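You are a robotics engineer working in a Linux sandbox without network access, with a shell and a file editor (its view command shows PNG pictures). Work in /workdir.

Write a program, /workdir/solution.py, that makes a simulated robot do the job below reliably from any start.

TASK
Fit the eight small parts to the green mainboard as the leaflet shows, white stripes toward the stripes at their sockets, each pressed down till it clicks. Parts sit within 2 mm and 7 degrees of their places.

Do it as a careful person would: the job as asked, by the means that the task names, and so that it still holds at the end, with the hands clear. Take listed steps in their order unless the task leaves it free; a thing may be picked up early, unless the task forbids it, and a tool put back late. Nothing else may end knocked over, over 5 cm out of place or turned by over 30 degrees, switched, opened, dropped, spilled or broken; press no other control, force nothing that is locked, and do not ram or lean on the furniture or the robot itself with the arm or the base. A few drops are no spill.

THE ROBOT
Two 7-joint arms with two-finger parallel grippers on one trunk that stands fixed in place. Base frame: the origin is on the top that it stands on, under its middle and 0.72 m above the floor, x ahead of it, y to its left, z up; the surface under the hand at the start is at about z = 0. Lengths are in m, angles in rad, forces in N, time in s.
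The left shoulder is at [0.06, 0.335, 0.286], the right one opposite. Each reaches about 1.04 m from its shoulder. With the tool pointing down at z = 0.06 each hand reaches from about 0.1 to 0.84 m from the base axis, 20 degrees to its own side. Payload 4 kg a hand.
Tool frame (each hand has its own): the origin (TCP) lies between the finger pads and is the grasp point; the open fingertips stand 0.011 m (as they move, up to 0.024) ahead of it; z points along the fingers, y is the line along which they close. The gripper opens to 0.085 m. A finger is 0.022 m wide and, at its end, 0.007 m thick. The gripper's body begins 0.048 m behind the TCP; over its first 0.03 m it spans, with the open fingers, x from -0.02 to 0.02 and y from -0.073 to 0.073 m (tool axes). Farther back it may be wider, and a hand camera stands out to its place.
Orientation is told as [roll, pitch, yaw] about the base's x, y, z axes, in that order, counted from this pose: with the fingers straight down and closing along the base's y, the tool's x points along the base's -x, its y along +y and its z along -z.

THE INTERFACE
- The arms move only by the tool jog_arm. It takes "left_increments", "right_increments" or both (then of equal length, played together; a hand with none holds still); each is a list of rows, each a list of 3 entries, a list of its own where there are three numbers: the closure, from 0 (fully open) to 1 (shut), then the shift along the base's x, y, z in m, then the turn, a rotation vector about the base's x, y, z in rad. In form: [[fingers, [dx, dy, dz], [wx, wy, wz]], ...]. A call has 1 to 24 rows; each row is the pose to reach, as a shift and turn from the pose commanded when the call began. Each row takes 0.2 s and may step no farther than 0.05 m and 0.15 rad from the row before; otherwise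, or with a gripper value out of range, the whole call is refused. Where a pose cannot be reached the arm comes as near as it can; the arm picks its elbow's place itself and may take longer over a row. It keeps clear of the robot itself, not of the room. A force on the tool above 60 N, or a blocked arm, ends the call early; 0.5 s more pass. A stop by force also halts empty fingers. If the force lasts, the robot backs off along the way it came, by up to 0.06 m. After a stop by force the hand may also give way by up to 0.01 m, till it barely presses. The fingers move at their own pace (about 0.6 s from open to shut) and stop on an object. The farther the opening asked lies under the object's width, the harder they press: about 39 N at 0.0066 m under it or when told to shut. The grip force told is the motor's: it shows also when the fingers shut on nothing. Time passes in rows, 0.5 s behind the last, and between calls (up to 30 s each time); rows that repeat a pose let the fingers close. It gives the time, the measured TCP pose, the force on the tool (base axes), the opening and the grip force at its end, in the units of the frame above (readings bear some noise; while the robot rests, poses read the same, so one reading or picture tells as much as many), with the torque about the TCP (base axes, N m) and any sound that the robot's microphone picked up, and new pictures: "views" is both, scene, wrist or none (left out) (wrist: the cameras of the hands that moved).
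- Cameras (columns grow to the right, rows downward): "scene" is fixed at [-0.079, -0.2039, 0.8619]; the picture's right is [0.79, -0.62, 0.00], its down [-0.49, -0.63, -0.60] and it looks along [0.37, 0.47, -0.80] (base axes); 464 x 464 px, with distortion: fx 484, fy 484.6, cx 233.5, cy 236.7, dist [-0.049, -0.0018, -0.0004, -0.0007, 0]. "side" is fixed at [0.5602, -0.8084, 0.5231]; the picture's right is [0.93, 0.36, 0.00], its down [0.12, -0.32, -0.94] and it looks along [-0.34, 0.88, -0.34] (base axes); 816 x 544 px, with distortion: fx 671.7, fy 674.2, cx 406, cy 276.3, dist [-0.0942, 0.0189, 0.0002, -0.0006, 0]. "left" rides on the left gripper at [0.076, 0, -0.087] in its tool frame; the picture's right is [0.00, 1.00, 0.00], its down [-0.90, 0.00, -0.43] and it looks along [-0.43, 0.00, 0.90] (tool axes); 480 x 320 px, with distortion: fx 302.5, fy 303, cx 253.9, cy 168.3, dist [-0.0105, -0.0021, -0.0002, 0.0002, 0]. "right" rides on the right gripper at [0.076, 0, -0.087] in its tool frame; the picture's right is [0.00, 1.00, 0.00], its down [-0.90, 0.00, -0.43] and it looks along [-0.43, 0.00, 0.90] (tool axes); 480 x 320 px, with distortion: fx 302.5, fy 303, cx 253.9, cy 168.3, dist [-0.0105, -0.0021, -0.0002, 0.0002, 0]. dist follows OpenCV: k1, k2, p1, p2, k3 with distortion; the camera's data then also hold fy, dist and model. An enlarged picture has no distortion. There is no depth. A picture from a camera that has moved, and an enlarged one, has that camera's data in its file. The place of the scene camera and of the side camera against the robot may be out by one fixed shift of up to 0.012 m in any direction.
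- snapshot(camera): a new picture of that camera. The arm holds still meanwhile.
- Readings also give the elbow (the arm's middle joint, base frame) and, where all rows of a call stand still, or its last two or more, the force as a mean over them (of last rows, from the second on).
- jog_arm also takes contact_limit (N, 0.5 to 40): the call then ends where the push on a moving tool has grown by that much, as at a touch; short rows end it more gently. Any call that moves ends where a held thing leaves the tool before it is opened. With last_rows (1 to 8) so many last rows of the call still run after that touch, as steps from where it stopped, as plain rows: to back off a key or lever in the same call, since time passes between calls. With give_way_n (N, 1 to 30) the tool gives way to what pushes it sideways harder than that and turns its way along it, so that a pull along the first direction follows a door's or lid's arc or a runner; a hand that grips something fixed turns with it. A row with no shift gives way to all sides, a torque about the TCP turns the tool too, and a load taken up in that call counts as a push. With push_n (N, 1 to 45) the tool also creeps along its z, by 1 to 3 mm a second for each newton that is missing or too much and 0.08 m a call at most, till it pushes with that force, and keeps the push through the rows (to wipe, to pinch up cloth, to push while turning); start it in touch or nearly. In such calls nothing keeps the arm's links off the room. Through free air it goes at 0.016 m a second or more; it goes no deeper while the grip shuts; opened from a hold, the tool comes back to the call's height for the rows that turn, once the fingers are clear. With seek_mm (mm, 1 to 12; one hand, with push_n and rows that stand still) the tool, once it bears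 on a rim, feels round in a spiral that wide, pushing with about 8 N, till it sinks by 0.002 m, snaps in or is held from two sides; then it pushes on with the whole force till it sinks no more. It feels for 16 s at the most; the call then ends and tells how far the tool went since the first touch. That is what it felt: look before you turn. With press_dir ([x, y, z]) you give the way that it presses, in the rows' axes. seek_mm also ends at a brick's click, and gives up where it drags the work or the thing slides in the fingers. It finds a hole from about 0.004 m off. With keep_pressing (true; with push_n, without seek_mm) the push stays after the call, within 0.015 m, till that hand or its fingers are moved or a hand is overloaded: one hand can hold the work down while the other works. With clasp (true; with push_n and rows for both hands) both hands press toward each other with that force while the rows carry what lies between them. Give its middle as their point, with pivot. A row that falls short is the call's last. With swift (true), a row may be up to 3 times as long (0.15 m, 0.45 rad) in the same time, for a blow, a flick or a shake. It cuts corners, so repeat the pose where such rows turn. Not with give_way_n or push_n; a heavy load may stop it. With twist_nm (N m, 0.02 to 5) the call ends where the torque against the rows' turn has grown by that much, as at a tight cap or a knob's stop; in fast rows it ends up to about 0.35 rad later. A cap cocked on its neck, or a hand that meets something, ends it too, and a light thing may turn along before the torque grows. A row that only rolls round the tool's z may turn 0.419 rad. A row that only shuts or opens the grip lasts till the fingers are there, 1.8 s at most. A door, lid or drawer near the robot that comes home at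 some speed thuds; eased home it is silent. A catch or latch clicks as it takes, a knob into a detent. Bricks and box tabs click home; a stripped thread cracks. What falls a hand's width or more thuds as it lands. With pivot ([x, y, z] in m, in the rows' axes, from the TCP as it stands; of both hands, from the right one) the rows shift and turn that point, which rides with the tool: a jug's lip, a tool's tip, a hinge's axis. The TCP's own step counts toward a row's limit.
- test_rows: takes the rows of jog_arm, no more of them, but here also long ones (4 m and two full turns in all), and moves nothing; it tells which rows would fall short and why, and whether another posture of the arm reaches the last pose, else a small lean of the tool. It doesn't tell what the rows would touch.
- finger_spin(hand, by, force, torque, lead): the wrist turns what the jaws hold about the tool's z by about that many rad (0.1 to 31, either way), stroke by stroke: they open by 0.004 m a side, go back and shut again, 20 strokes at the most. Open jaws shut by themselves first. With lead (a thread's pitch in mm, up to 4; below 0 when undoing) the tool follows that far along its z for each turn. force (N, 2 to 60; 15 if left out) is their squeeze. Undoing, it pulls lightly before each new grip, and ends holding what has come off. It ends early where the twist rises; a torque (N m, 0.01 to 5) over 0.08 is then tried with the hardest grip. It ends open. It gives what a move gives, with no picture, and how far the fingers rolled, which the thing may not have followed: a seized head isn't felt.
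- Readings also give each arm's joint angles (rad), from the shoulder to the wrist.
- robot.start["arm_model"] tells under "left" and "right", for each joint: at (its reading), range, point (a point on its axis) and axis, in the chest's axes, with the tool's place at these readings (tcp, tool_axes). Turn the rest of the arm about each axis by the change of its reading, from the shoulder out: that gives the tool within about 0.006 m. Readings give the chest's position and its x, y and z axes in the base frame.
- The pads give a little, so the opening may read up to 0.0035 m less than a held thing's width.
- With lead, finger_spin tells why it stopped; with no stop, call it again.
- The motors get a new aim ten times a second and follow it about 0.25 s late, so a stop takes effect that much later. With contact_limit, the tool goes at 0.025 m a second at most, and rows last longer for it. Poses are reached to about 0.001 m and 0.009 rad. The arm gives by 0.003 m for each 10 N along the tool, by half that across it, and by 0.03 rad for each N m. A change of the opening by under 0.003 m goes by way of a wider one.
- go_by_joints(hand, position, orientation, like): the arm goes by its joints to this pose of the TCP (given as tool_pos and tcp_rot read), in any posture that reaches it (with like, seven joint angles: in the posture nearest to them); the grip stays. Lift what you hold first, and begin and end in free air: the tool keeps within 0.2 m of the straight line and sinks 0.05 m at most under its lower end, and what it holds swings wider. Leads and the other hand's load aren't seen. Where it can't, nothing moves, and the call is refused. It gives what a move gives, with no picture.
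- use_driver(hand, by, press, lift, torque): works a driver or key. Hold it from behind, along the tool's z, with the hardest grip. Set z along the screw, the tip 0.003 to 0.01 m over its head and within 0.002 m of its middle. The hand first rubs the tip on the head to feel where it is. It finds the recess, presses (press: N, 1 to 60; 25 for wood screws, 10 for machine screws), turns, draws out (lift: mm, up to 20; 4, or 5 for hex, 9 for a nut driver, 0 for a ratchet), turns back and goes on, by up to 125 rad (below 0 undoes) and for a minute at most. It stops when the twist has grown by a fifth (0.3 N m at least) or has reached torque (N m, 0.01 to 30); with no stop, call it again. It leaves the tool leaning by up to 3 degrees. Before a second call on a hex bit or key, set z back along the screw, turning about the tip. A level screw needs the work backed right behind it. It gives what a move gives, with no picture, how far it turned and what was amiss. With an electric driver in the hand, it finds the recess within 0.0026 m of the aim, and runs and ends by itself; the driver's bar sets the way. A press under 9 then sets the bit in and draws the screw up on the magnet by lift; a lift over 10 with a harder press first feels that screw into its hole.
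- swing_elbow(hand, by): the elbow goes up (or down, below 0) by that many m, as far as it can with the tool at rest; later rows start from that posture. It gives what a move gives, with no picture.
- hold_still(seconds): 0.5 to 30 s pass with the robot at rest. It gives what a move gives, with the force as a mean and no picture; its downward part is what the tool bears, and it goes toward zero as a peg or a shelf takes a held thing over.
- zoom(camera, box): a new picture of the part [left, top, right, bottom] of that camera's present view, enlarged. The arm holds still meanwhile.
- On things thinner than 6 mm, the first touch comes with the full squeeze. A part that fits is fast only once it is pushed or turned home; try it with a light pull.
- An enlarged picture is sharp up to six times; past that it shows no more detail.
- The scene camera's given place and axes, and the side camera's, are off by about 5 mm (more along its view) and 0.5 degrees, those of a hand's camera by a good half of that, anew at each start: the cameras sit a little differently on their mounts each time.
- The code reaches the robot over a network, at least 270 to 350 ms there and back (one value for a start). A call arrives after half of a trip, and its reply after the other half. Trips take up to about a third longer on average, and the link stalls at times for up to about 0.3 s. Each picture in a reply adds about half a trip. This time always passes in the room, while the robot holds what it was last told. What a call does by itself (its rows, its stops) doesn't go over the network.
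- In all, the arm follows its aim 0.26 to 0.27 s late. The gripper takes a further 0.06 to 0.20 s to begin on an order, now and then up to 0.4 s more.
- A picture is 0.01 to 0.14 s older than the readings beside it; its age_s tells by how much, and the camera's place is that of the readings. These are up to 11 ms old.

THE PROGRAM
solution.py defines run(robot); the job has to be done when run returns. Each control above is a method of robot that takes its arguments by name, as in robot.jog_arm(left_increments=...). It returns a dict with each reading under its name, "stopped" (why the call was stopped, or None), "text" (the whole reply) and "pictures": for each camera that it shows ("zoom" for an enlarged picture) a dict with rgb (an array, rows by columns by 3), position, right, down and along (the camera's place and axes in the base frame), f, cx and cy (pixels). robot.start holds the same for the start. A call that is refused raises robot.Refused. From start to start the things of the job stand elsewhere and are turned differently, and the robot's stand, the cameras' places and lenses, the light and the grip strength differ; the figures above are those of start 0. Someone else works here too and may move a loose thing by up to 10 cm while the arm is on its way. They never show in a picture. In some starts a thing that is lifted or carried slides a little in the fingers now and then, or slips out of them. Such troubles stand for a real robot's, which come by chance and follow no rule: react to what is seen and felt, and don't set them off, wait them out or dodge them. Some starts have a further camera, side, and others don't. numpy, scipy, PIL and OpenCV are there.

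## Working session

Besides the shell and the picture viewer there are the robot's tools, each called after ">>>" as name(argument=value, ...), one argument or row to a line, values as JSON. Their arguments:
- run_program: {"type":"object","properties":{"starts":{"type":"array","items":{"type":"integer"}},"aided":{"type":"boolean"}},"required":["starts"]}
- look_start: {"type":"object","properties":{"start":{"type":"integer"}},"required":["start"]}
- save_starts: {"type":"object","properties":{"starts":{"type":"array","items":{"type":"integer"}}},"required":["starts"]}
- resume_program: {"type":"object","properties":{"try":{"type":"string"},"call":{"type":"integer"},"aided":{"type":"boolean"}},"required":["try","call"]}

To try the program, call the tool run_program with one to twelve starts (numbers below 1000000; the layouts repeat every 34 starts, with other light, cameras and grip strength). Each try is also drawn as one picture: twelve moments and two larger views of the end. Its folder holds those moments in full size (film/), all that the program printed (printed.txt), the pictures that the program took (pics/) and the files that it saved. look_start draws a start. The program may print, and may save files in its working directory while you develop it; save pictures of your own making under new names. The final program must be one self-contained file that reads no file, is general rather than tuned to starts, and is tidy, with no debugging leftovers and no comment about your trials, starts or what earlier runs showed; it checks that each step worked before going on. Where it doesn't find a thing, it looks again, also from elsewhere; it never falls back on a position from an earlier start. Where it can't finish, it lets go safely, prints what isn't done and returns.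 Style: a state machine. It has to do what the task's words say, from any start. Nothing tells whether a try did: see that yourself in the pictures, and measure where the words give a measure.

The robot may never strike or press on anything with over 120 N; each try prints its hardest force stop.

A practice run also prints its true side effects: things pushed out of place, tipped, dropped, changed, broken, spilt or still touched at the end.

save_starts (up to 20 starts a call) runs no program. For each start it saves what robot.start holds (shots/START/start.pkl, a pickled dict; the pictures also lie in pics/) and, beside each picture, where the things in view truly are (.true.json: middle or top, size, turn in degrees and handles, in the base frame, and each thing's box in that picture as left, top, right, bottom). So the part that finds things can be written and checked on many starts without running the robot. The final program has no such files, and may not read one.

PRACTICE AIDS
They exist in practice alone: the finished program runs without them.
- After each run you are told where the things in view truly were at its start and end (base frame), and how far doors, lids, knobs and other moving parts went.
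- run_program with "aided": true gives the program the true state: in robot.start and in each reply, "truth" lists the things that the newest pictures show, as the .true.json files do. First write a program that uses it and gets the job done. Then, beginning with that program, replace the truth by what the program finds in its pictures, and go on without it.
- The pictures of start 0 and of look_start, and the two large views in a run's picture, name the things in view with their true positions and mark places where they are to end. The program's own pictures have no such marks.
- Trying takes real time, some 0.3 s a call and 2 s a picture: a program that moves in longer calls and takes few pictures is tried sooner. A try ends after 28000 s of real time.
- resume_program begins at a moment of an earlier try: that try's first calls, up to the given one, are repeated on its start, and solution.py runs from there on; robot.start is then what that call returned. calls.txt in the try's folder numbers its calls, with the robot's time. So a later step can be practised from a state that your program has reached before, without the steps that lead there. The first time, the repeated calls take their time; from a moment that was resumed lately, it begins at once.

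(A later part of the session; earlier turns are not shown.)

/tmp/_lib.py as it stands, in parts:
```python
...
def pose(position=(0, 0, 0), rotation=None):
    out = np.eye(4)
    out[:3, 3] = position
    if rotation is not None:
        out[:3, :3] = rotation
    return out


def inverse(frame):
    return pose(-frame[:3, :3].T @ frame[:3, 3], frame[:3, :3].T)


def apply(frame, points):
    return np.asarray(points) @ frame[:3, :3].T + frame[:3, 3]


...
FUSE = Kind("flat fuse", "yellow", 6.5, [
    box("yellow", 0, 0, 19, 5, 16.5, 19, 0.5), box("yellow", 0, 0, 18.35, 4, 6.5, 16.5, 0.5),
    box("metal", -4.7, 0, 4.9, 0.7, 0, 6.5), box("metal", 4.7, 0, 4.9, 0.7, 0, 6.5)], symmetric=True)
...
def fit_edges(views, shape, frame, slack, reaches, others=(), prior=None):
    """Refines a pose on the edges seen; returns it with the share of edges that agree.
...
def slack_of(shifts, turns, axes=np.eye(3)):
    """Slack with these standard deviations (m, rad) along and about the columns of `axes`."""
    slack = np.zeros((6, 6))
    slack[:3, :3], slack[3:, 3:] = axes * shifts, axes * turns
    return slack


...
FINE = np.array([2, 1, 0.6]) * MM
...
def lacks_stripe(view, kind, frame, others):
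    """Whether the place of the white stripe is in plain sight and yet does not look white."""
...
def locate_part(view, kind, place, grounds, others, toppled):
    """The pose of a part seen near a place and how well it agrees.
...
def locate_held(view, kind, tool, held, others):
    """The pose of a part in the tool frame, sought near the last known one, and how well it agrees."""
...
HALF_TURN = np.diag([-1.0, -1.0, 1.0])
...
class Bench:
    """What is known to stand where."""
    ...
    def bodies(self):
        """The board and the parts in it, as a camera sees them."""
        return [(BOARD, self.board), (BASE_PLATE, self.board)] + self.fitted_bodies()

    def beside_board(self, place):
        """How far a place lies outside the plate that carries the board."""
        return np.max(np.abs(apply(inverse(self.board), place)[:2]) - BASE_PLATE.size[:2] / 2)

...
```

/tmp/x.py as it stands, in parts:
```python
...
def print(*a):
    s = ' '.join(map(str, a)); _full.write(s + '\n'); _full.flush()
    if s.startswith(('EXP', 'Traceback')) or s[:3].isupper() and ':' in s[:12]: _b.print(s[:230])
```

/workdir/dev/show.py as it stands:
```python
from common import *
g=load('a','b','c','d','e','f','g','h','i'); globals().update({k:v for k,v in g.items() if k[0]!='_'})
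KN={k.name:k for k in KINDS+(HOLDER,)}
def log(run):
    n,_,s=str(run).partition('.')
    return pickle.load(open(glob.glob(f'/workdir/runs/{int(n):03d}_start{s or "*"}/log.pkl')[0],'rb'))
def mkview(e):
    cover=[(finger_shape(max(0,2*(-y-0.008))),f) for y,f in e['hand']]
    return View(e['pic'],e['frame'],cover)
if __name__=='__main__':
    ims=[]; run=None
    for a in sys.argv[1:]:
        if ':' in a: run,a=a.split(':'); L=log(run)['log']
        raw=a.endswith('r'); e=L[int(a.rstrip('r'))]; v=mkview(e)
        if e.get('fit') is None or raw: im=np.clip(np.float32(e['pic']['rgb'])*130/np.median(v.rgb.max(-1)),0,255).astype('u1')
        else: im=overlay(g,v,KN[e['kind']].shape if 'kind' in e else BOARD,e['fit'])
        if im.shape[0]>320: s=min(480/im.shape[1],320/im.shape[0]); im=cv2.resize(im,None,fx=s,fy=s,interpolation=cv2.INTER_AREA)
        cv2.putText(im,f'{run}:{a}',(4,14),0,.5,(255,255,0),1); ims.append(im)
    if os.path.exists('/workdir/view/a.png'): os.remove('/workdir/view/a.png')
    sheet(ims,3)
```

>>> run_program(
  starts=[12,3,20,19,31,24],
  aided=true,
)

```text
start 12: the program ran to its end; ended at 754 s after 243 calls; force stops 0; side effects: none; picture: runs/015_start12/film.png
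truly, at the start (base frame, m): driver module middle [0.321, 0.406, 0.012], turned -87.0 degrees; driver module middle [0.3, 0.266, 0.012], turned 38.0 degrees; driver module middle [0.284, -0.006, 0.012], turned 9.0 degrees; processor module middle [0.343, 0.147, 0.01], turned 77.0 degrees; plug-in relay middle [0.127, 0.23, 0.017], turned 132.0 degrees; flat fuse middle [0.275, 0.193, 0.005], turned 91.0 degrees; motor connector middle [0.083, 0.152, 0.011], turned -141.0 degrees; power connector middle [0.097, -0.068, 0.011], turned -149.0 degrees; mainboard leaflet middle [0.501, 0.221, 0.133], turned -85.0 degrees; ring roller middle [0.201, -0.172, 0.019], turned -90.0 degrees; ring roller middle [0.163, -0.172, 0.019], turned -90.0 degrees; peg holder middle [0.215, -0.21, 0.008], turned -90.0 degrees; ring roller middle [0.163, -0.21, 0.019], turned -90.0 degrees
truly, at the end (base frame, m): driver module middle [0.231, 0.173, 0.031], turned -90.0 degrees; driver module middle [0.231, 0.211, 0.031], turned -90.0 degrees; driver module middle [0.231, 0.135, 0.031], turned -90.0 degrees; processor module middle [0.182, 0.209, 0.03], turned -90.0 degrees; plug-in relay middle [0.23, 0.095, 0.036], turned -90.0 degrees; flat fuse middle [0.177, 0.172, 0.029], turned 90.0 degrees; motor connector middle [0.175, 0.133, 0.03], turned -90.0 degrees; power connector middle [0.175, 0.095, 0.03], turned -90.0 degrees
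0.69
    spots [0.7s] #57 19
GRASP t649.1 cpu154
LIFT t660.7 cpu154
      truth [('motor con', [0.083, 0.153, 0.087], -141.0, 0)]
    locate_held [0.1s] #58 d [-0.34 -0.14  0.95] rot [-0.005 -0.004  0.002] a 0.71 | c [ 82.8 152.1  86.9] 3] yaw -141.0 tilt 0.5 prior c [ 82.7 152.5  87.8]
CARRY t665.0 cpu154
ALIGN t670.0 cpu155
      truth [('motor con', [0.175, 0.133, 0.044], -90.0, 0)]
    locate_held [0.1s] #59 d [ 0.22  0.04 -0.32] rot [-0.002 -0.001 -0.001] a 0.63 | c [174.6 132.9  43.1] .6] yaw -90.1 tilt 0.3 prior c [174.8 132.8  42.8]
INSERT t675.3 cpu155
      t680.4 jog {'push_n': 25, 'seek_mm': 3} err [ 0.6  0.3 -9.6] rot 0.010 F [-0.7, 0.2, 0.9] w 0.0203 snap [0.0003, -0.0004, -0.0061] stopped in row 3 (right hand): it sank and bears again, or is held from two sides; the com 
RELEASE t680.4 cpu155
CHECK t685.0 cpu155
      truth [('motor con', [0.175, 0.133, 0.03], -90.0, 1)]
    seated? #60 [-0.   0.3  0.3] [-0.006  0.002 -0.001] a 0.82
CHOOSE t685.0 cpu155
    plan_transfer [3.5s] power connector right socket 7 cost 1.2 (1, 340, 1) tilt 20/20 tip [-1.1 -0.  13.8] goal [174.5  95.1  18.5] yaw -90.3 tilt 0.2
REACH t685.0 cpu158
      truth [('power con', [0.097, -0.068, 0.011], -149.0, 0)]
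    locate_part [1.2s] #61 power connector at [ 97. -67.  11.] [0.0] -> c [ 97.7 -67.5  10.5] 0. ] yaw -148.8 tilt 0.0 a 0.60
    spots [0.5s] #62 9
GRASP t698.5 cpu160
LIFT t709.6 cpu160
      truth [('power con', [0.11, -0.061, 0.086], -148.0, 1)]
    locate_held [0.0s] #63 d [-0.67 -0.07  0.75] rot [-0.002  0.012  0.004] a 0.47 | c [109.7 -61.   85.4] 8] yaw -148.7 tilt 0.6 prior c [110.5 -60.6  85.8]
CARRY t714.0 cpu160
ALIGN t717.9 cpu160
      truth [('power con', [0.175, 0.095, 0.043], -90.0, 1)]
    locate_held [0.0s] #64 d [-0.   -0.33  0.02] rot [-0.006  0.001  0.001] a 0.53 | c [174.3  95.2  42.7] .2] yaw -90.6 tilt 0.6 prior c [174.6  95.2  42.8]
INSERT t723.2 cpu161
      t726.8 jog {'push_n': 25, 'seek_mm': 3} err [-0.2  0.5 -9.9] rot 0.020 F [-0.1, -0.6, 1.1] w 0.013 snap [0.0001, 0.0001, -0.0059] stopped in row 3 (right hand): it sank and bears again, or is held from two sides; the com 
RELEASE t726.8 cpu161
CHECK t731.1 cpu161
      truth [('power con', [0.175, 0.095, 0.03], -90.0, 1)]
    seated? #65 [-0.2  0.3  0.1] [-0.004  0.003 -0.001] a 0.69
CHOOSE t731.1 cpu161
FINISH t731.1 cpu161
      t753.6 joints {} err [-0.   0.1  0.6] rot 0.003 F [-0.2, -0.8, 0.1] w 0.0854    [ 0.32 -0.01  0.32  0.    0.    0.01  0.  ]
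All eight parts are fitted.

start 3: the program ran to its end; ended at 806 s after 256 calls; force stops 0; side effects: none; picture: runs/015_start3/film.png
truly, at the start (base frame, m): driver module middle [0.31, 0.46, 0.012], turned -43.0 degrees; driver module middle [0.116, 0.124, 0.012], turned 29.0 degrees; driver module middle [0.384, 0.209, 0.012], turned 86.0 degrees; processor module middle [0.378, 0.287, 0.01], turned 52.0 degrees; plug-in relay middle [0.374, 0.135, 0.017], turned -26.0 degrees; motor connector middle [0.153, -0.037, 0.011], turned -40.0 degrees; power connector middle [0.153, 0.161, 0.011], turned 103.0 degrees; mainboard leaflet middle [0.565, 0.144, 0.133], turned -89.0 degrees; thumb nut middle [0.305, -0.134, 0.022], turned -90.0 degrees; ring roller middle [0.251, -0.122, 0.019], turned -90.0 degrees; thumb nut middle [0.305, -0.186, 0.022], turned -90.0 degrees; ring roller middle [0.213, -0.122, 0.019], turned -90.0 degrees; ring roller middle [0.251, -0.16, 0.019], turned -90.0 degrees; peg holder middle [0.265, -0.16, 0.008], turned -90.0 degrees; ring roller middle [0.213, -0.16, 0.019], turned -90.0 degrees; ring roller middle [0.251, -0.198, 0.019], turned -90.0 degrees
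truly, at the end (base frame, m): driver module middle [0.281, 0.185, 0.031], turned -90.0 degrees; driver module middle [0.281, 0.223, 0.031], turned -90.0 degrees; driver module middle [0.281, 0.261, 0.031], turned -90.0 degrees; processor module middle [0.232, 0.259, 0.03], turned -90.0 degrees; plug-in relay middle [0.281, 0.144, 0.037], turned -90.0 degrees; flat fuse middle [0.227, 0.222, 0.03], turned -90.0 degrees; motor connector middle [0.225, 0.183, 0.03], turned -91.0 degrees; power connector middle [0.225, 0.145, 0.03], turned -90.0 degrees
0.0 a 0.62
    spots [0.7s] #60 22
GRASP t681.2 cpu146
LIFT t691.9 cpu146
      truth [('motor con', [0.163, -0.046, 0.086], -41.0, 1)]
    locate_held [0.0s] #61 d [-0.82  0.37  0.48] rot [-0.001  0.004  0.003] a 0.53 | c [162.  -46.2  85.3] .8] yaw -41.0 tilt 0.1 prior c [162.9 -46.5  85.5]
CARRY t696.3 cpu146
ALIGN t700.3 cpu146
      truth [('motor con', [0.224, 0.183, 0.045], -91.0, 1)]
    locate_held [0.0s] #62 d [ 0.05  0.04 -0.04] rot [-0.001  0.007  0.004] a 0.45 | c [223.2 183.4  44.1] .6] yaw -90.9 tilt 0.4 prior c [223.3 183.5  44.1]
INSERT t705.5 cpu147
      t710.2 jog {'push_n': 25, 'seek_mm': 3} err [ 0.3 -0.3 -9.6] rot 0.015 F [0.5, 0.3, 1.7] w 0.013 snap [0.0004, 0.0001, -0.0058] stopped in row 3 (left hand): it sank and bears again, or is held from two sides; the comm 
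RELEASE t710.2 cpu147
CHECK t714.3 cpu147
      truth [('motor con', [0.225, 0.183, 0.03], -91.0, 1)]
    seated? #63 [ 0.3 -0.2  0. ] [-0.004  0.004 -0.007] a 0.73
CHOOSE t714.3 cpu147
    plan_transfer [3.5s] power connector right socket 7 cost 1.2 (0, 0, 1) tilt 0/0 tip [ 0.   0.1 12.1] goal [224.2 145.4  19.1] yaw -90.7 tilt 0.3
REACH t714.3 cpu150
      truth [('power con', [0.153, 0.161, 0.011], 103.0, 0)]
    locate_part [1.1s] #64 power connector at [152. 162.  11.] [0.0] -> c [152.7 161.5  10.5] -0. ] yaw 102.3 tilt 0.0 a 0.61
    spots [0.6s] #65 10
GRASP t743.4 cpu152
LIFT t756.3 cpu152
      truth [('power con', [0.153, 0.162, 0.087], 101.0, 1)]
    locate_held [0.1s] #66 d [-1.02 -0.21  0.47] rot [-0.004 -0.037  0.005] a 0.61 | c [153.3 161.3  86.9] .4] yaw 101.7 tilt 1.9 prior c [152.3 161.3  87.4]
CARRY t760.4 cpu153
ALIGN t772.9 cpu153
      truth [('power con', [0.225, 0.145, 0.044], -90.0, 2)]
    locate_held [0.1s] #67 d [-0.29 -0.    0.39] rot [-0.001  0.011  0.001] a 0.56 | c [224.1 145.   43.1] .6] yaw -90.5 tilt 0.9 prior c [224.4 145.   43.5]
INSERT t778.2 cpu153
      t782.3 jog {'push_n': 25, 'seek_mm': 3} err [ -0.5   0.8 -10.7] rot 0.008 F [-0.3, 0.4, 1.4] w 0.0153 snap [0.0004, 0.0002, -0.0056] stopped in row 3 (right hand): it sank and bears again, or is held from two sides; the com 
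RELEASE t782.3 cpu153
CHECK t786.5 cpu153
      truth [('power con', [0.225, 0.145, 0.03], -90.0, 0)]
    seated? #68 [ 0.1  0.6 -0.3] [ 0.003  0.001 -0.001] a 0.77
CHOOSE t786.5 cpu153
FINISH t786.5 cpu153
      t806.2 joints {} err [-0.3  0.7  0.1] rot 0.005 F [-0.4, -0.3, 0.2] w 0.0847    [ 0.26 -0.    0.27  0.   -0.01  0.01  0.01]
All eight parts are fitted.

start 20: the program ran to its end; ended at 588 s after 216 calls; force stops 0; side effects: none; picture: runs/015_start20/film.png
truly, at the start (base frame, m): driver module middle [0.023, 0.558, 0.012], turned -111.0 degrees; driver module middle [0.311, 0.418, 0.012], turned 5.0 degrees; driver module middle [0.348, 0.698, 0.012], turned -93.0 degrees; processor module middle [0.235, 0.73, 0.01], turned -176.0 degrees; plug-in relay middle [0.219, 0.406, 0.017], turned -128.0 degrees; flat fuse middle [0.148, 0.782, 0.002], turned 85.0 degrees; motor connector middle [0.279, 0.693, 0.011], turned -132.0 degrees; power connector middle [0.326, 0.583, 0.011], turned 52.0 degrees; reducer leaflet middle [0.529, 0.025, 0.133], turned -90.0 degrees; thumb nut middle [0.255, 0.164, 0.022], turned -90.0 degrees; thumb nut middle [0.255, 0.216, 0.022], turned -90.0 degrees; ring roller middle [0.201, 0.152, 0.019], turned -90.0 degrees; lobed disc middle [0.247, -0.113, 0.022], turned -75.0 degrees; ring roller middle [0.201, 0.19, 0.019], turned -90.0 degrees; peg holder middle [0.215, 0.19, 0.008], turned -90.0 degrees; ring roller middle [0.163, 0.152, 0.019], turned -90.0 degrees
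truly, at the end (base frame, m): driver module middle [0.231, 0.535, 0.031], turned -90.0 degrees; driver module middle [0.231, 0.573, 0.031], turned -90.0 degrees; driver module middle [0.231, 0.611, 0.031], turned -90.0 degrees; processor module middle [0.182, 0.609, 0.03], turned -90.0 degrees; plug-in relay middle [0.23, 0.495, 0.036], turned -90.0 degrees; flat fuse middle [0.177, 0.572, 0.03], turned -90.0 degrees; motor connector middle [0.175, 0.533, 0.03], turned -90.0 degrees; power connector middle [0.175, 0.495, 0.03], turned -89.0 degrees
1], -132.0, 0)]
    locate_part [1.1s] #58 motor connector at [280. 693.  11.] [0.0] -> c [279.6 693.   10.5] 0. ] yaw -131.6 tilt 0.0 a 0.67
    spots [0.6s] #59 16
GRASP t490.1 cpu142
LIFT t500.6 cpu142
      truth [('motor con', [0.288, 0.703, 0.087], -132.0, 0)]
    locate_held [0.1s] #60 d [-0.57  0.22  0.08] rot [0.001 0.006 0.   ] a 0.48 | c [288.6 702.5  86.8] 3] yaw -131.9 tilt 0.5 prior c [288.8 703.1  86.7]
CARRY t504.8 cpu142
ALIGN t508.4 cpu142
      truth [('motor con', [0.175, 0.533, 0.043], -90.0, 0)]
    locate_held [0.0s] #61 d [-0.06 -0.13  0.22] rot [-0.    -0.003 -0.003] a 0.45 | c [174.9 532.8  43.1] .6] yaw -89.9 tilt 0.4 prior c [175.  532.9  43.3]
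INSERT t514.5 cpu142
      t523.6 jog {'push_n': 25, 'seek_mm': 3} err [ -0.5   1.  -11. ] rot 0.012 F [-0.9, -0.5, 1.6] w 0.0128 snap [-0.0001, 0.0001, -0.0057] stopped in row 3 (left hand): it sank and bears again, or is held from two sides; the comm 
RELEASE t523.6 cpu142
CHECK t527.4 cpu142
      truth [('motor con', [0.175, 0.533, 0.03], -90.0, 0)]
    seated? #62 [-0.1  0.   0.2] [-0.001  0.003 -0.003] a 0.76
CHOOSE t527.4 cpu142
    plan_transfer [3.1s] power connector left socket 7 cost 1.6 (0, 330, 1) tilt 30/30 tip [ 0.  -5.6 14.9] goal [175.1 495.   19.2] yaw -90.1 tilt 0.2
REACH t527.4 cpu145
      truth [('power con', [0.326, 0.583, 0.011], 52.0, 0)]
    locate_part [0.8s] #63 power connector at [327. 583.  11.] [0.0] -> c [326.3 583.5  10.5]  -0. ] yaw 51.5 tilt 0.0 a 0.52
    spots [0.5s] #64 12
GRASP t535.2 cpu147
LIFT t545.0 cpu147
      truth [('power con', [0.311, 0.596, 0.082], 52.0, 1)]
    locate_held [1.0s] #65 d [-0.62  0.35  0.19] rot [ 0.002  0.001 -0.   ] a 0.37 | c [311.  596.1  81.8] 1.2] yaw 51.4 tilt 0.3 prior c [310.3 596.3  81.6]
CARRY t549.2 cpu148
ALIGN t556.0 cpu148
      truth [('power con', [0.175, 0.495, 0.044], -89.0, 1)]
    locate_held [1.4s] #66 d [ 0.07 -0.01 -0.16] rot [-0.001 -0.003  0.001] a 0.41 | c [175.5 495.1  43.7] .1] yaw -90.0 tilt 0.0 prior c [175.3 495.   43.6]
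INSERT t563.5 cpu150
      t567.4 jog {'push_n': 25, 'seek_mm': 3} err [ 0.3  0.3 -9.2] rot 0.029 F [0.5, -0.3, 2.7] w 0.0153 snap [0.0006, 0.0002, -0.0058] stopped in row 3 (left hand): it sank and bears again, or is held from two sides; the comm 
RELEASE t567.4 cpu150
CHECK t571.2 cpu150
      truth [('power con', [0.175, 0.495, 0.03], -89.0, 1)]
    seated? #67 [0.5 0.1 0.2] [-0.001  0.003  0.001] a 0.60
CHOOSE t571.2 cpu150
FINISH t571.2 cpu150
All eight parts are fitted.

start 19: the program ran to its end; ended at 931 s after 300 calls; force stops 0; side effects: none; picture: runs/015_start19/film.png
truly, at the start (base frame, m): driver module middle [0.149, 0.273, 0.012], turned 87.0 degrees; driver module middle [0.375, 0.292, 0.012], turned 67.0 degrees; driver module middle [0.259, 0.526, 0.012], turned -87.0 degrees; processor module middle [0.144, 0.453, 0.01], turned -134.0 degrees; plug-in relay middle [0.121, 0.18, 0.017], turned -49.0 degrees; flat fuse middle [0.423, 0.503, 0.002], turned -80.0 degrees; motor connector middle [0.274, 0.139, 0.011], turned -29.0 degrees; power connector middle [0.116, 0.125, 0.011], turned 74.0 degrees; mainboard leaflet middle [0.55, 0.388, 0.133], turned -94.0 degrees; thumb nut middle [0.305, -0.034, 0.022], turned -90.0 degrees; thumb nut middle [0.305, -0.086, 0.022], turned -90.0 degrees; ring roller middle [0.251, -0.022, 0.019], turned -90.0 degrees; ring roller middle [0.251, -0.06, 0.019], turned -90.0 degrees; peg holder middle [0.265, -0.06, 0.008], turned -90.0 degrees; ring roller middle [0.251, -0.098, 0.019], turned -90.0 degrees; ring roller middle [0.213, -0.022, 0.019], turned -90.0 degrees
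truly, at the end (base frame, m): driver module middle [0.281, 0.285, 0.031], turned -90.0 degrees; driver module middle [0.281, 0.323, 0.031], turned -90.0 degrees; driver module middle [0.281, 0.361, 0.031], turned -90.0 degrees; processor module middle [0.232, 0.359, 0.03], turned -89.0 degrees; plug-in relay middle [0.28, 0.245, 0.036], turned -90.0 degrees; flat fuse middle [0.227, 0.322, 0.03], turned -90.0 degrees; motor connector middle [0.225, 0.283, 0.03], turned -90.0 degrees; power connector middle [0.225, 0.245, 0.03], turned -90.0 degrees
9.3 tilt 1.3 prior c [278.3 143.6  86.8]
CARRY t817.1 cpu208
ALIGN t822.3 cpu208
      truth [('motor con', [0.226, 0.282, 0.044], -90.0, 1)]
    locate_held [0.9s] #75 d [-0.34  0.2   0.47] rot [-0.     0.016  0.001] a 0.40 | c [224.1 281.3  42.1] .5] yaw -90.2 tilt 1.0 prior c [224.5 281.5  42.5]
INSERT t830.6 cpu209
      t836.6 jog {'push_n': 25, 'seek_mm': 3} err [ -1.4   0.1 -11.7] rot 0.023 F [0.0, 0.3, 0.7] w 0.0204 snap [-0.0017, -0.0001, -0.0069] stopped in row 3 (right hand): it sank and bears again, or is held from two sides; the com 
RELEASE t836.6 cpu209
CHECK t840.8 cpu209
      truth [('motor con', [0.225, 0.283, 0.03], -90.0, 1)]
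    seated? #76 [-0.9  0.2 -0.3] [-0.001  0.001  0.002] a 0.68
CHOOSE t840.8 cpu209
SURVEY t840.8 cpu209
    spots [0.5s] #77 7
      truth [('power con', [0.116, 0.125, 0.011], 74.0, 0)]
    locate_part [1.3s] #78 power connector at [120. 126.  12.] [0.0] -> c [115.5 125.8  10.5]  -0. ] yaw 74.3 tilt 0.0 a 0.66
CHOOSE t849.1 cpu211
    plan_transfer [3.6s] power connector right socket 7 cost 0.6 (0, 0, -1) tilt 0/0 tip [ 0.   0.1 12.1] goal [224.5 245.   19.4] yaw -90.4 tilt 0.1
REACH t849.1 cpu215
      truth [('power con', [0.116, 0.125, 0.011], 74.0, 0)]
    locate_part [1.2s] #79 power connector at [115. 126.  11.] [0.0] -> c [115.6 124.6  10.5]   0. ] yaw 74.1 tilt 0.0 a 0.71
    spots [0.6s] #80 8
GRASP t861.2 cpu216
LIFT t872.1 cpu216
      truth [('power con', [0.115, 0.124, 0.087], 74.0, 1)]
    locate_held [0.0s] #81 d [-0.4  -0.05  0.38] rot [ 0.002 -0.002 -0.002] a 0.63 | c [114.7 124.7  86.7] 6.1] yaw 74.3 tilt 0.3 prior c [115.  124.6  87. ]
CARRY t876.5 cpu217
ALIGN t889.9 cpu217
      truth [('power con', [0.224, 0.245, 0.043], -90.0, 1)]
    locate_held [0.1s] #82 d [ 0.11  0.12 -0.06] rot [ 0.002  0.001 -0.001] a 0.67 | c [224.6 245.2  43.2] .7] yaw -90.4 tilt 0.3 prior c [224.7 245.   43.2]
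INSERT t898.4 cpu217
      t907.9 jog {'push_n': 25, 'seek_mm': 3} err [  0.3   0.9 -10.9] rot 0.009 F [0.3, 0.2, -0.2] w 0.0154 snap [-0.0002, 0.0001, -0.005] stopped in row 3 (right hand): it sank and bears again, or is held from two sides; the com 
RELEASE t907.9 cpu217
CHECK t912.1 cpu217
      truth [('power con', [0.225, 0.245, 0.03], -90.0, 0)]
    seated? #83 [-0.1  0.5  0.2] [ 0.006  0.001 -0.006] a 0.79
CHOOSE t912.1 cpu217
FINISH t912.1 cpu217
      t930.7 joints {} err [-0.3  0.7  0.2] rot 0.007 F [0.3, 0.1, -0.4] w 0.085    [ 0.31 -0.01  0.31  0.01 -0.    0.    0.01]
All eight parts are fitted.

start 31: the program ran to its end; ended at 742 s after 264 calls; force stops 0; side effects: none; picture: runs/015_start31/film.png
truly, at the start (base frame, m): driver module middle [0.173, 0.284, 0.012], turned -67.0 degrees; driver module middle [0.422, 0.322, 0.012], turned 125.0 degrees; driver module middle [0.344, 0.524, 0.012], turned -5.0 degrees; processor module middle [0.309, 0.46, 0.01], turned 84.0 degrees; plug-in relay middle [0.074, 0.157, 0.017], turned 72.0 degrees; flat fuse middle [0.442, 0.459, 0.002], turned 56.0 degrees; motor connector middle [0.42, 0.384, 0.011], turned 118.0 degrees; power connector middle [0.261, 0.101, 0.011], turned -58.0 degrees; mainboard leaflet middle [0.59, 0.31, 0.133], turned -89.0 degrees; thumb nut middle [0.355, -0.084, 0.022], turned -90.0 degrees; fuse holder middle [0.27, 0.405, 0.007], turned -90.0 degrees; ring roller middle [0.301, -0.072, 0.019], turned -90.0 degrees; ring roller middle [0.263, -0.072, 0.019], turned -90.0 degrees; ring roller middle [0.301, -0.11, 0.019], turned -90.0 degrees; thumb nut middle [0.355, -0.136, 0.022], turned -90.0 degrees; ring roller middle [0.263, -0.11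, 0.019], turned -90.0 degrees
truly, at the end (base frame, m): driver module middle [0.331, 0.273, 0.031], turned -90.0 degrees; driver module middle [0.331, 0.235, 0.031], turned -90.0 degrees; driver module middle [0.331, 0.311, 0.031], turned -90.0 degrees; processor module middle [0.282, 0.309, 0.03], turned -90.0 degrees; plug-in relay middle [0.33, 0.195, 0.036], turned -90.0 degrees; flat fuse middle [0.277, 0.272, 0.03], turned -90.0 degrees; motor connector middle [0.275, 0.233, 0.03], turned -91.0 degrees; power connector middle [0.275, 0.195, 0.03], turned -90.0 degrees
[4.4s] power connector left socket 7 cost 0.9 (0, 340, 1) tilt 20/20 tip [ 0.  -5.2 13.2] goal [274.9 195.   19.2] yaw -90.1 tilt 0.1
REACH t632.8 cpu146
      truth [('power con', [0.261, 0.101, 0.011], -58.0, 0)]
    locate_part [1.0s] #68 power connector at [260. 101.  11.] [0.0] -> c [260.6 101.5  10.5] -0. ] yaw -57.8 tilt 0.0 a 0.61
    spots [0.6s] #69 5
GRASP t644.4 cpu147
GRASP: the fingers did not close on the power connector as planned
RECOVER t654.8 cpu147
CHOOSE t659.2 cpu147
    plan_transfer [3.8s] power connector left socket 7 cost 1.0 (0, 350, 1) tilt 10/10 tip [ 0.   3.2 10. ] goal [274.9 195.   19.2] yaw -90.1 tilt 0.1
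REACH t659.2 cpu151
      truth [('power con', [0.296, 0.054, 0.011], -61.0, 0)]
    locate_part [0.6s] #70 power connector at [261. 102.  11.] [0.0] -> c None  a 0.00
    spots [0.5s] #71 7
      truth [('power con', [0.296, 0.054, 0.011], -61.0, 0)]
    locate_part [0.9s] #72 power connector at [299.  55.  12.] [0.0] -> c [296.6  54.5  10.5] -0. ] yaw -59.8 tilt 0.0 a 0.59
REACH: the power connector is no longer where it was
RECOVER t666.3 cpu153
CHOOSE t666.3 cpu153
    plan_transfer [3.3s] power connector left socket 7 cost 0.9 (0, 350, -1) tilt 10/10 tip [ 0.   3.2 10. ] goal [274.9 195.   19.2] yaw -90.1 tilt 0.1
REACH t666.3 cpu156
      truth [('power con', [0.296, 0.054, 0.011], -61.0, 0)]
    locate_part [1.1s] #73 power connector at [297.  55.  11.] [0.0] -> c [296.5  54.4  10.5] -0. ] yaw -60.3 tilt 0.0 a 0.69
    spots [0.6s] #74 3
GRASP t683.9 cpu158
LIFT t694.1 cpu158
      truth [('power con', [0.302, 0.057, 0.088], -60.0, 0)]
    locate_held [0.0s] #75 d [0.11 0.01 0.61] rot [-0.002 -0.     0.001] a 0.69 | c [302.   57.8  87.8] .3] yaw -60.2 tilt 0.2 prior c [302.2  57.9  88.4]
CARRY t698.3 cpu159
ALIGN t701.9 cpu159
      truth [('power con', [0.275, 0.196, 0.044], -91.0, 0)]
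    locate_held [0.1s] #76 d [ 0.03 -0.02 -0.05] rot [-0.002  0.003  0.001] a 0.69 | c [274.4 195.6  43.6] .1] yaw -90.5 tilt 0.2 prior c [274.4 195.6  43.5]
INSERT t707.0 cpu159
      t711.1 jog {'push_n': 25, 'seek_mm': 3} err [  1.1   0.2 -10.6] rot 0.027 F [-0.4, 0.3, 1.2] w 0.0152 snap [0.0006, 0.0, -0.006] stopped in row 3 (left hand): it sank and bears again, or is held from two sides; the comm 
RELEASE t711.1 cpu159
CHECK t714.9 cpu159
      truth [('power con', [0.275, 0.195, 0.03], -90.0, 1)]
    seated? #77 [-0.1  0.4 -0. ] [-0.009 -0.     0.001] a 0.77
CHOOSE t714.9 cpu159
FINISH t714.9 cpu159
All eight parts are fitted.

start 24: the program ran to its end; ended at 750 s after 254 calls; force stops 0; side effects: none; picture: runs/015_start24/film.png
truly, at the start (base frame, m): driver module middle [0.227, 0.539, 0.012], turned 116.0 degrees; driver module middle [0.183, 0.676, 0.012], turned -130.0 degrees; driver module middle [0.259, 0.611, 0.012], turned -29.0 degrees; processor module middle [0.313, 0.369, 0.01], turned 26.0 degrees; plug-in relay middle [0.24, 0.154, 0.017], turned 136.0 degrees; flat fuse middle [0.303, 0.465, 0.002], turned 11.0 degrees; motor connector middle [0.308, 0.153, 0.011], turned 128.0 degrees; power connector middle [0.222, 0.206, 0.011], turned 173.0 degrees; mainboard leaflet middle [0.491, 0.293, 0.133], turned -79.0 degrees; thumb nut middle [0.255, 0.016, 0.022], turned -90.0 degrees; reducer leaflet middle [0.529, -0.175, 0.133], turned -90.0 degrees; thumb nut middle [0.255, -0.036, 0.022], turned -90.0 degrees; fuse holder middle [0.17, 0.505, 0.007], turned -90.0 degrees; ring roller middle [0.201, 0.028, 0.019], turned -90.0 degrees; ring roller middle [0.201, -0.01, 0.019], turned -90.0 degrees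; peg holder middle [0.215, -0.01, 0.008], turned -90.0 degrees
truly, at the end (base frame, m): driver module middle [0.231, 0.335, 0.031], turned -89.0 degrees; driver module middle [0.231, 0.411, 0.031], turned -89.0 degrees; driver module middle [0.231, 0.373, 0.031], turned -90.0 degrees; processor module middle [0.182, 0.409, 0.03], turned -90.0 degrees; plug-in relay middle [0.23, 0.294, 0.037], turned -90.0 degrees; flat fuse middle [0.177, 0.372, 0.03], turned -90.0 degrees; motor connector middle [0.175, 0.333, 0.03], turned -89.0 degrees; power connector middle [0.175, 0.295, 0.03], turned -90.0 degrees
.302, 0.148, 0.086], 127.0, 1)]
    locate_held [0.0s] #61 d [-0.52 -0.17  0.66] rot [-0.004 -0.033  0.007] a 0.44 | c [303.1 148.7  86. ] .5] yaw 126.3 tilt 2.1 prior c [302.5 148.5  86.6]
CARRY t638.3 cpu174
ALIGN t653.7 cpu174
      truth [('motor con', [0.176, 0.333, 0.045], -90.0, 3)]
    locate_held [0.1s] #62 d [ 0.18 -0.39 -0.41] rot [-0.003  0.027  0.003] a 0.45 | c [174.7 333.2  44.1] .5] yaw -90.4 tilt 1.7 prior c [174.4 332.8  43.7]
INSERT t660.1 cpu174
      t665.7 jog {'push_n': 25, 'seek_mm': 3} err [-1.3  1.5 -9.3] rot 0.011 F [0.2, -0.3, 0.0] w 0.0204 snap [-0.0014, 0.0007, -0.0068] stopped in row 3 (right hand): it sank and bears again, or is held from two sides; the com 
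RELEASE t665.7 cpu174
CHECK t670.1 cpu174
      truth [('motor con', [0.175, 0.333, 0.03], -89.0, 0)]
    seated? #63 [-0.7 -0.3  0.6] [ 0.004 -0.001  0.003] a 0.67
CHOOSE t670.1 cpu174
    plan_transfer [3.8s] power connector right socket 7 cost 1.0 (0, 350, 1) tilt 10/10 tip [ 0.   3.2 10. ] goal [174.8 294.9  18.8] yaw -90.1 tilt 0.2
REACH t670.1 cpu178
      truth [('power con', [0.222, 0.206, 0.011], 173.0, 0)]
    locate_part [1.2s] #64 power connector at [223. 205.  11.] [0.0] -> c [222.7 206.3  10.5]  0. ] yaw 171.9 tilt 0.0 a 0.51
    spots [0.8s] #65 19
GRASP t680.4 cpu180
      t687.3 jog {'contact_limit': 5} err [ 1.5 -0.8 -1.9] rot 0.003 F [-0.6, 1.1, 0.1] w 0.0239    
LIFT t692.8 cpu180
      truth [('power con', [0.22, 0.199, 0.088], 171.0, 0)]
    locate_held [1.4s] #66 d [ 0.09 -0.53  0.3 ] rot [-0.004  0.002  0.003] a 0.39 | c [221.3 199.5  87.7] .2] yaw 171.8 tilt 0.4 prior c [220.8 199.6  88.1]
CARRY t697.1 cpu182
ALIGN t705.7 cpu182
      truth [('power con', [0.175, 0.294, 0.043], -91.0, 1)]
    locate_held [1.3s] #67 d [-0.04  0.05 -0.24] rot [-0.003  0.011  0.001] a 0.42 | c [174.9 294.8  43.4] .9] yaw -90.3 tilt 1.1 prior c [174.9 294.9  43.2]
INSERT t715.6 cpu184
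      t719.5 jog {'push_n': 25, 'seek_mm': 3} err [ 0.8  1.  -9.4] rot 0.022 F [-0.2, -0.5, 0.8] w 0.0152 snap [0.0006, 0.0008, -0.0054] stopped in row 3 (right hand): it sank and bears again, or is held from two sides; the com 
RELEASE t719.5 cpu184
CHECK t723.9 cpu184
      truth [('power con', [0.175, 0.295, 0.03], -90.0, 1)]
    seated? #68 [-0.5  0.   0.3] [-0.003 -0.001 -0.001] a 0.57
CHOOSE t723.9 cpu184
FINISH t723.9 cpu184
      t750.1 joints {} err [-0.3  0.7 -0.2] rot 0.005 F [-0.8, 1.0, 0.6] w 0.0853    [ 0.45 -0.01  0.46  0.01  0.    0.    0.  ]
All eight parts are fitted.
```

```bash
cd /workdir; for r in runs/015_*; do echo "== $r"; grep -n '^[A-Z_]*: \|REFUSED\|thud\|left the tool\|Traceback\|SLIDE\|socket None' $r/printed.txt | cut -c1-200; grep -A1 '^CHECK' $r/printed.txt | grep truth | sed 's/.*, \([0-9]*\))\]/\1/' | tr '\n' ' '; echo; done; ls runs/015_start31 runs/015_start31/film
```

```text
== runs/015_start12
171:INSERT: the flat fuse does not go into its socket
0 1 0 1 0 1 1 1 
== runs/015_start19
105:      REFUSED left [0.218, 0.483, -0.768, 2.08, 1.101, 0.192, 1.548] [-0.299, 0.29, -0.583, 2.148, 1.813, -0.767, 0.615] [-1.438, -0.01, 0.363, 1.007, 0.002, 1.702, 2.335] a move was refused: it f
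156:LIFT: the relay seems to be the other way round
182:    plan_transfer [2.7s] flat fuse left socket None cost 9.8 (0, 270, -1) tilt 3/3 tip [ 0.  -0.9 12.2] goal [299.7 547.8   1.6] yaw 134.6 tilt 87.0
229:REACH: the motor connector is no longer where it was
0 1 2 0 0 0 1 0 
== runs/015_start20
94:GRASP: the fingers did not close on the driver module as planned
104:REACH: the driver module is no longer where it was
0 0 1 0 1 1 0 1 
== runs/015_start24
1 0 1 1 2 1 0 1 
== runs/015_start3
66:GRASP: the fingers did not close on the driver module as planned
74:REACH: the driver module is no longer where it was
184:      REFUSED left [-0.597, 0.717, 0.007, 2.149, 0.276, 1.082, 0.108] [-0.076, 0.639, -0.505, 1.975, 0.06, 1.173, 2.679] [-1.548, -0.009, 0.253, 1.009, 0.003, 1.698, 2.288] a move was refused: it 
0 0 1 0 3 1 1 0 
== runs/015_start31
158:    plan_transfer [5.4s] flat fuse left socket None cost 9.6 (0, 270, 1) tilt 3/3 tip [ 0.  -0.9 12.2] goal [324.  511.6   1.7] yaw 44.9 tilt 87.2
221:GRASP: the fingers did not close on the power connector as planned
231:REACH: the power connector is no longer where it was
1 0 0 0 0 1 1 1 
runs/015_start31:
calls.txt
film
film.png
log.pkl
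pics
printed.txt
solution.py

runs/015_start31/film:
00_0s.png
01_28s.png
02_53s.png
03_96s.png
04_132s.png
05_180s.png
06_227s.png
07_294s.png
08_367s.png
09_484s.png
10_608s.png
11_742s.png
```

```bash
cd /workdir; sed -n 140,200p runs/015_start12/printed.txt | cut -c1-230; echo ======; sed -n 143,175p runs/015_start19/printed.txt | cut -c1-230
```

```text
    seated? #44 [-0.7  0.9  0.6] [ 0.011 -0.004 -0.007] a 0.53
CHOOSE t422.1 cpu110
    plan_transfer [0.2s] flat fuse right socket 5 cost 5.3 (0, 300, -1) tilt 27/60 tip [ 0.   3.  10.7] goal [176.9 172.   19.2] yaw 89.7 tilt 0.2
REACH t422.1 cpu110
      truth [('flat fuse', [0.275, 0.193, 0.005], 91.0, 106)]
    locate_part [1.1s] #45 flat fuse at [275. 193.   2.] [0.0] -> c [274.3 193.4   2.1]  1.7] yaw 89.7 tilt 87.1 a 0.49
    spots [0.6s] #46 29
GRASP t428.8 cpu112
LIFT t439.7 cpu112
      truth [('flat fuse', [0.292, 0.193, 0.077], 90.0, 106)]
    locate_held [0.1s] #47 d [-0.22  0.19 -0.01] rot [-0.     0.001  0.002] a 0.43 | c [292.4 192.7  74.3] .8] yaw 89.7 tilt 87.1 prior c [292.6 192.9  74.2]
CARRY t443.9 cpu112
ALIGN t471.5 cpu128
      truth [('flat fuse', [0.174, 0.172, 0.043], 90.0, 18)]
    locate_held [0.0s] #48 d [-0.04 -0.24  0.1 ] rot [-0.002 -0.005  0.003] a 0.43 | c [177.4 172.4  41.7] 2.2] yaw 89.7 tilt 0.3 prior c [177.3 172.1  41.7]
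INSERT t477.7 cpu129
      t493.0 jog {'push_n': 25, 'seek_mm': 3} err [-11.7   0.9 -13.3] rot 0.058 F [1.2, -4.8, 8.7] w 0.0193  [-0.0114, 0.0004, -0.0037]  
ALIGN t498.4 cpu129
      truth [('flat fuse', [0.172, 0.171, 0.041], 90.0, 19)]
    locate_held [0.1s] #49 d [-0.03 -0.04  0.03] rot [-0.    -0.004  0.   ] a 0.44 | c [175.3 171.   40.4] 0.9] yaw 90.0 tilt 0.6 prior c [175.3 170.9  40.4]
INSERT t502.9 cpu129
      t520.9 jog {'push_n': 32, 'seek_mm': 4} err [ -8.   -0.9 -15.3] rot 0.094 F [0.2, 2.6, 6.7] w 0.0193  [-0.0064, -0.0005, -0.0041]  
      t526.4 jog {'contact_limit': 5} err [-0.2 -1.7 -3. ] rot 0.015 F [-0.6, 0.9, 0.1] w 0.0193    
ALIGN t526.4 cpu129
      t527.5 jog {'contact_limit': 5} err [-1.3 -1.9 -2.5] rot 0.010 F [0.0, -0.2, -0.6] w 0.0193    
      truth [('flat fuse', [0.172, 0.17, 0.041], 90.0, 19)]
    locate_held [0.0s] #50 d [-0.17  0.2   0.21] rot [-0.    -0.004  0.   ] a 0.44 | c [175.6 169.8  39.3] 9.8] yaw 89.7 tilt 0.5 prior c [175.5 170.   39.6]
      t529.5 jog {'contact_limit': 4} err [-0.4 -2.  -3.5] rot 0.011 F [0.7, 0.3, -0.9] w 0.0193    
      t530.6 jog {'contact_limit': 6} err [-0.5 -1.4 -2.8] rot 0.019 F [0.0, 0.0, -0.1] w 0.0193    
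INSERT t530.6 cpu129
      t538.4 jog {'push_n': 39, 'seek_mm': 5} err [ -6.6   1.3 -19.2] rot 0.176 F [0.1, -0.3, 1.3] w 0.0193  [-0.0057, 0.0025, -0.006] stopped in row 3 (right hand): it sank and bears again, or is held from two sides; the com 
INSERT: the flat fuse does not go into its socket
RECOVER t542.5 cpu129
SET_DOWN t559.7 cpu132
      t566.5 jog {'contact_limit': 2} err [1.1 0.2 1.9] rot 0.002 F [0.5, 0.1, 0.7] w 0.0193   stopped in row 11 (right hand): the force on the tool changed by as much as was asked; the 
RELEASE t566.5 cpu132
CHOOSE t570.9 cpu132
    plan_transfer [0.3s] flat fuse right socket 5 cost 5.1 (0, 310, 1) tilt 37/50 tip [0.  4.6 9.7] goal [176.9 172.   19.2] yaw 89.7 tilt 0.2
REACH t570.9 cpu132
      truth [('flat fuse', [0.105, 0.106, 0.002], 136.0, 87)]
    locate_part [1.0s] #51 flat fuse at [105. 105.   2.] [0.0] -> c [105.1 105.2   2.1] 1.7] yaw 135.3 tilt 87.1 a 0.71
    spots [0.7s] #52 11
GRASP t583.5 cpu134
LIFT t594.7 cpu134
      truth [('flat fuse', [0.122, 0.122, 0.07], 137.0, 86)]
    locate_held [0.0s] #53 d [ 0.11 -0.39  0.07] rot [ 0.006 -0.011 -0.008] a 0.64 | c [122.3 122.1  70.4] 8] yaw 135.8 tilt 86.7 prior c [122.1 122.5  70.4]
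CARRY t598.9 cpu134
ALIGN t620.9 cpu147
      truth [('driver mo', [0.231, 0.173, 0.031], -90.0, 0)]
    locate_held [0.0s] #54 d [-0.07 -0.07  0.08] rot [ 0.002 -0.009 -0.003] a 0.73 | c [177.9 171.3  42.3] 2.8] yaw 89.9 tilt 0.8 prior c [177.8 171.4  42.3]
INSERT t627.5 cpu148
      t632.2 jog {'push_n': 25, 'seek_mm': 3} err [ -1.5   0.2 -14.3] rot 0.128 F [0.8, -0.1, 0.3] w 0.0189 snap [-0.0018, -0.0003, -0.0111] stopped in row 3 (right hand): it sank and bears again, or is held from two sides; the co
RELEASE t632.2 cpu148
CHECK t636.3 cpu148
      truth [('flat fuse', [0.177, 0.172, 0.029], 90.0, 1)]
    seated? #55 [-0.4  0.4  0.5] [ 0.     0.002 -0.   ] a 0.73
CHOOSE t636.3 cpu148
    plan_transfer [3.8s] motor connector right socket 6 cost 0.3 (0, 0, -1) tilt 0/0 tip [ 0.   0.1 12.1] goal [174.7 133.1  18.6] yaw -90.3 tilt 0.2
REACH t636.3 cpu152
      truth [('motor con', [0.083, 0.152, 0.011], -141.0, 0)]
    locate_part [1.3s] #56 motor connector at [ 83. 153.  11.] [0.0] -> c [ 82.5 152.6  10.5] 0. ] yaw -140.9 tilt 0.0 a 0.69
======
      truth [('plug-in r', [0.121, 0.18, 0.017], -49.0, 0)]
    locate_part [1.1s] #49 relay at [118. 175.  17.] [0.0] -> c [120.7 180.2  16.5]  0. ] yaw -48.7 tilt 0.0 a 0.48
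    spots [0.6s] #50 13
CHOOSE t550.8 cpu165
    plan_transfer [4.0s] relay right socket 4 cost 0.5 (1, 10, 1) tilt 10/10 tip [-1.7  0.  23.7] goal [279.5 244.7  19.5] yaw -90.4 tilt 0.1
REACH t550.8 cpu169
      truth [('plug-in r', [0.121, 0.18, 0.017], -49.0, 0)]
    locate_part [1.2s] #51 relay at [121. 180.  17.] [0.0] -> c [120.7 180.3  16.5] -0. ] yaw -48.6 tilt 0.0 a 0.46
    spots [0.6s] #52 8
GRASP t558.9 cpu171
LIFT t573.2 cpu171
      truth [('plug-in r', [0.125, 0.175, 0.092], -49.0, 0)]
    locate_held [0.1s] #53 d [-0.27 -0.07  0.03] rot [-0.001  0.006  0.004] a 0.56 | c [125.4 174.4  92.2] .7] yaw -48.7 tilt 0.1 prior c [125.3 174.6  92.3]
LIFT: the relay seems to be the other way round
RECOVER t577.6 cpu171
SET_DOWN t580.4 cpu172
      t587.5 jog {'contact_limit': 2} err [-0.2  0.6  1.9] rot 0.004 F [-0.1, 0.0, 0.9] w 0.0259   stopped in row 11 (right hand): the force on the tool changed by as much as was asked; the 
RELEASE t587.5 cpu172
CHOOSE t591.8 cpu172
    plan_transfer [4.6s] relay right socket 4 cost 0.4 (0, 0, -1) tilt 0/0 tip [ 0.  -0.1 11.5] goal [279.5 244.7  19.5] yaw -90.4 tilt 0.1
REACH t591.8 cpu176
      truth [('plug-in r', [0.153, 0.156, 0.017], -45.0, 0)]
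    locate_part [1.3s] #54 relay at [154. 155.  17.] [0.0] -> c [153.4 156.   16.5]  0. ] yaw -45.3 tilt 0.0 a 0.47
    spots [0.6s] #55 12
GRASP t602.8 cpu179
LIFT t615.5 cpu179
      truth [('plug-in r', [0.153, 0.155, 0.094], -46.0, 0)]
    locate_held [0.1s] #56 d [ 0.26  0.06 -0.33] rot [0.006 0.005 0.003] a 0.56 | c [152.5 155.1  94.5] .9] yaw -45.7 tilt 0.1 prior c [152.7 155.3  94.1]
CARRY t619.8 cpu179
ALIGN t623.4 cpu179
      truth [('plug-in r', [0.279, 0.244, 0.051], -90.0, 0)]
    locate_held [0.1s] #57 d [-0.   -0.03  0.09] rot [-0.001  0.003 -0.001] a 0.58 | c [278.6 244.   51.1] .6] yaw -90.2 tilt 0.1 prior c [278.6 244.   51.2]
INSERT t628.8 cpu179
```

```bash
cd /workdir; export OMP_NUM_THREADS=1 OPENBLAS_NUM_THREADS=1; cat > dev/t8.py <<'E'
from show import *
import re
def bench_of(L):
    B=Bench(); B.board=L['board']; return B
L=log('15.12'); B=bench_of(L)
for n,e in enumerate(L['log']):
    if e['tag']=='part' and e['kind']=='flat fuse':
        v=mkview(e)
        for G in ([0.0],[0.0,0.006]):
            f,a=locate_part(v,FUSE,e['place'],G,B.bodies(),True)
            print(n,B.beside_board(e['place']).round(4),G,apply(f,FUSE.shape.centre).round(4),np.degrees(np.arccos(f[2,2])).round(),round(a,2))
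rows=[]
for d in sorted(glob.glob('/workdir/runs/01[15]_start*')):
    run=str(int(d.split('/')[-1][:3]))+'.'+d.split('start')[-1]
    L=log(run); B=bench_of(L); txt=open(d+'/printed.txt').read()
    for n in map(int,re.findall(r'LIFT t.*\n(?:      .*\n)*    locate_held \S+ #(\d+)',txt)):
        e=L['log'][n]; k=KN[e['kind']]
        if k.symmetric: continue
        v=mkview(e); F=e['fit']; o=B.bodies()
        def ratio(F):
            slack = slack_of([0.001, 0.002, 0.001], [0.02] * 3, F[:3, :3])
            gs=[F]+[F@pose(s*Y,HALF_TURN) for s in (0,-.003,.003)]
            fits=[fit_edges([v],k.shape,g,slack,FINE,o) for g in gs]
            ls=[lacks_stripe(v,k,f,o) for f,_ in fits]; a=[x*(0.5 if l else 1) for (_,x),l in zip(fits,ls)]
            return max(a[1:])/a[0], ls[0]
        W=F@pose(rotation=HALF_TURN); W=e['tool']@locate_held(v,k,e['tool'],inverse(e['tool'])@W,o)[0]
        rows.append((ratio(F),ratio(W),run,n,k.name))
rows.sort(key=lambda r:-r[0][0])
print('true way: highest ratios'); [print(np.round(r[0][0],2),r[0][1],'| rev',np.round(r[1][0],2),r[1][1],r[2:]) for r in rows[:14]]
print(len(rows),np.round(sorted(r[1][0] for r in rows),2)[:40])
E
python3 dev/t8.py
```

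```text
8 0.008 [0.0] [0.275 0.193 0.002] 87.0 0.55
8 0.008 [0.0, 0.006] [0.275 0.193 0.003] 94.0 0.61
45 0.0059 [0.0] [0.274 0.193 0.002] 87.0 0.49
45 0.0059 [0.0, 0.006] [0.274 0.193 0.002] 86.0 0.48
51 0.036 [0.0] [0.105 0.105 0.002] 87.0 0.71
51 0.036 [0.0, 0.006] [0.105 0.105 0.002] 85.0 0.73
true way: highest ratios
2.06 True | rev 2.36 True ('15.19', 53, 'relay')
1.71 True | rev 1.96 True ('11.5', 64, 'power connector')
1.0 False | rev 1.11 False ('11.23', 22, 'driver module')
1.0 False | rev 1.12 False ('15.20', 40, 'driver module')
0.99 False | rev 0.94 False ('11.18', 90, 'power connector')
0.99 False | rev 1.11 False ('15.19', 39, 'driver module')
0.97 False | rev 1.03 False ('11.18', 64, 'processor module')
0.97 False | rev 1.03 False ('15.31', 42, 'processor module')
0.95 False | rev 1.06 False ('11.16', 55, 'processor module')
0.95 False | rev 1.06 False ('15.19', 46, 'processor module')
0.94 False | rev 1.06 False ('15.24', 40, 'driver module')
0.93 False | rev 1.07 False ('11.16', 34, 'driver module')
0.93 False | rev 1.08 False ('11.2', 31, 'driver module')
0.87 False | rev 2.75 True ('11.1', 34, 'driver module')
100 [0.77 0.94 1.03 1.03 1.03 1.04 1.06 1.06 1.06 1.07 1.08 1.09 1.1  1.11 1.11 1.12 1.13 1.16 1.18 1.19 1.21 1.25 1.35 1.38 1.44 1.54 1.61 1.96 2.18 2.22 2.32 2.36 2.46
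 2.46 2.46 2.49 2.5  2.51 2.53 2.55]
```

```bash
cd /workdir; export OMP_NUM_THREADS=1 OPENBLAS_NUM_THREADS=1; python3 dev/show.py 15.19:53r 11.5:64r 15.12:45r 15.12:45 47r 47
```

```text
(no output)
```

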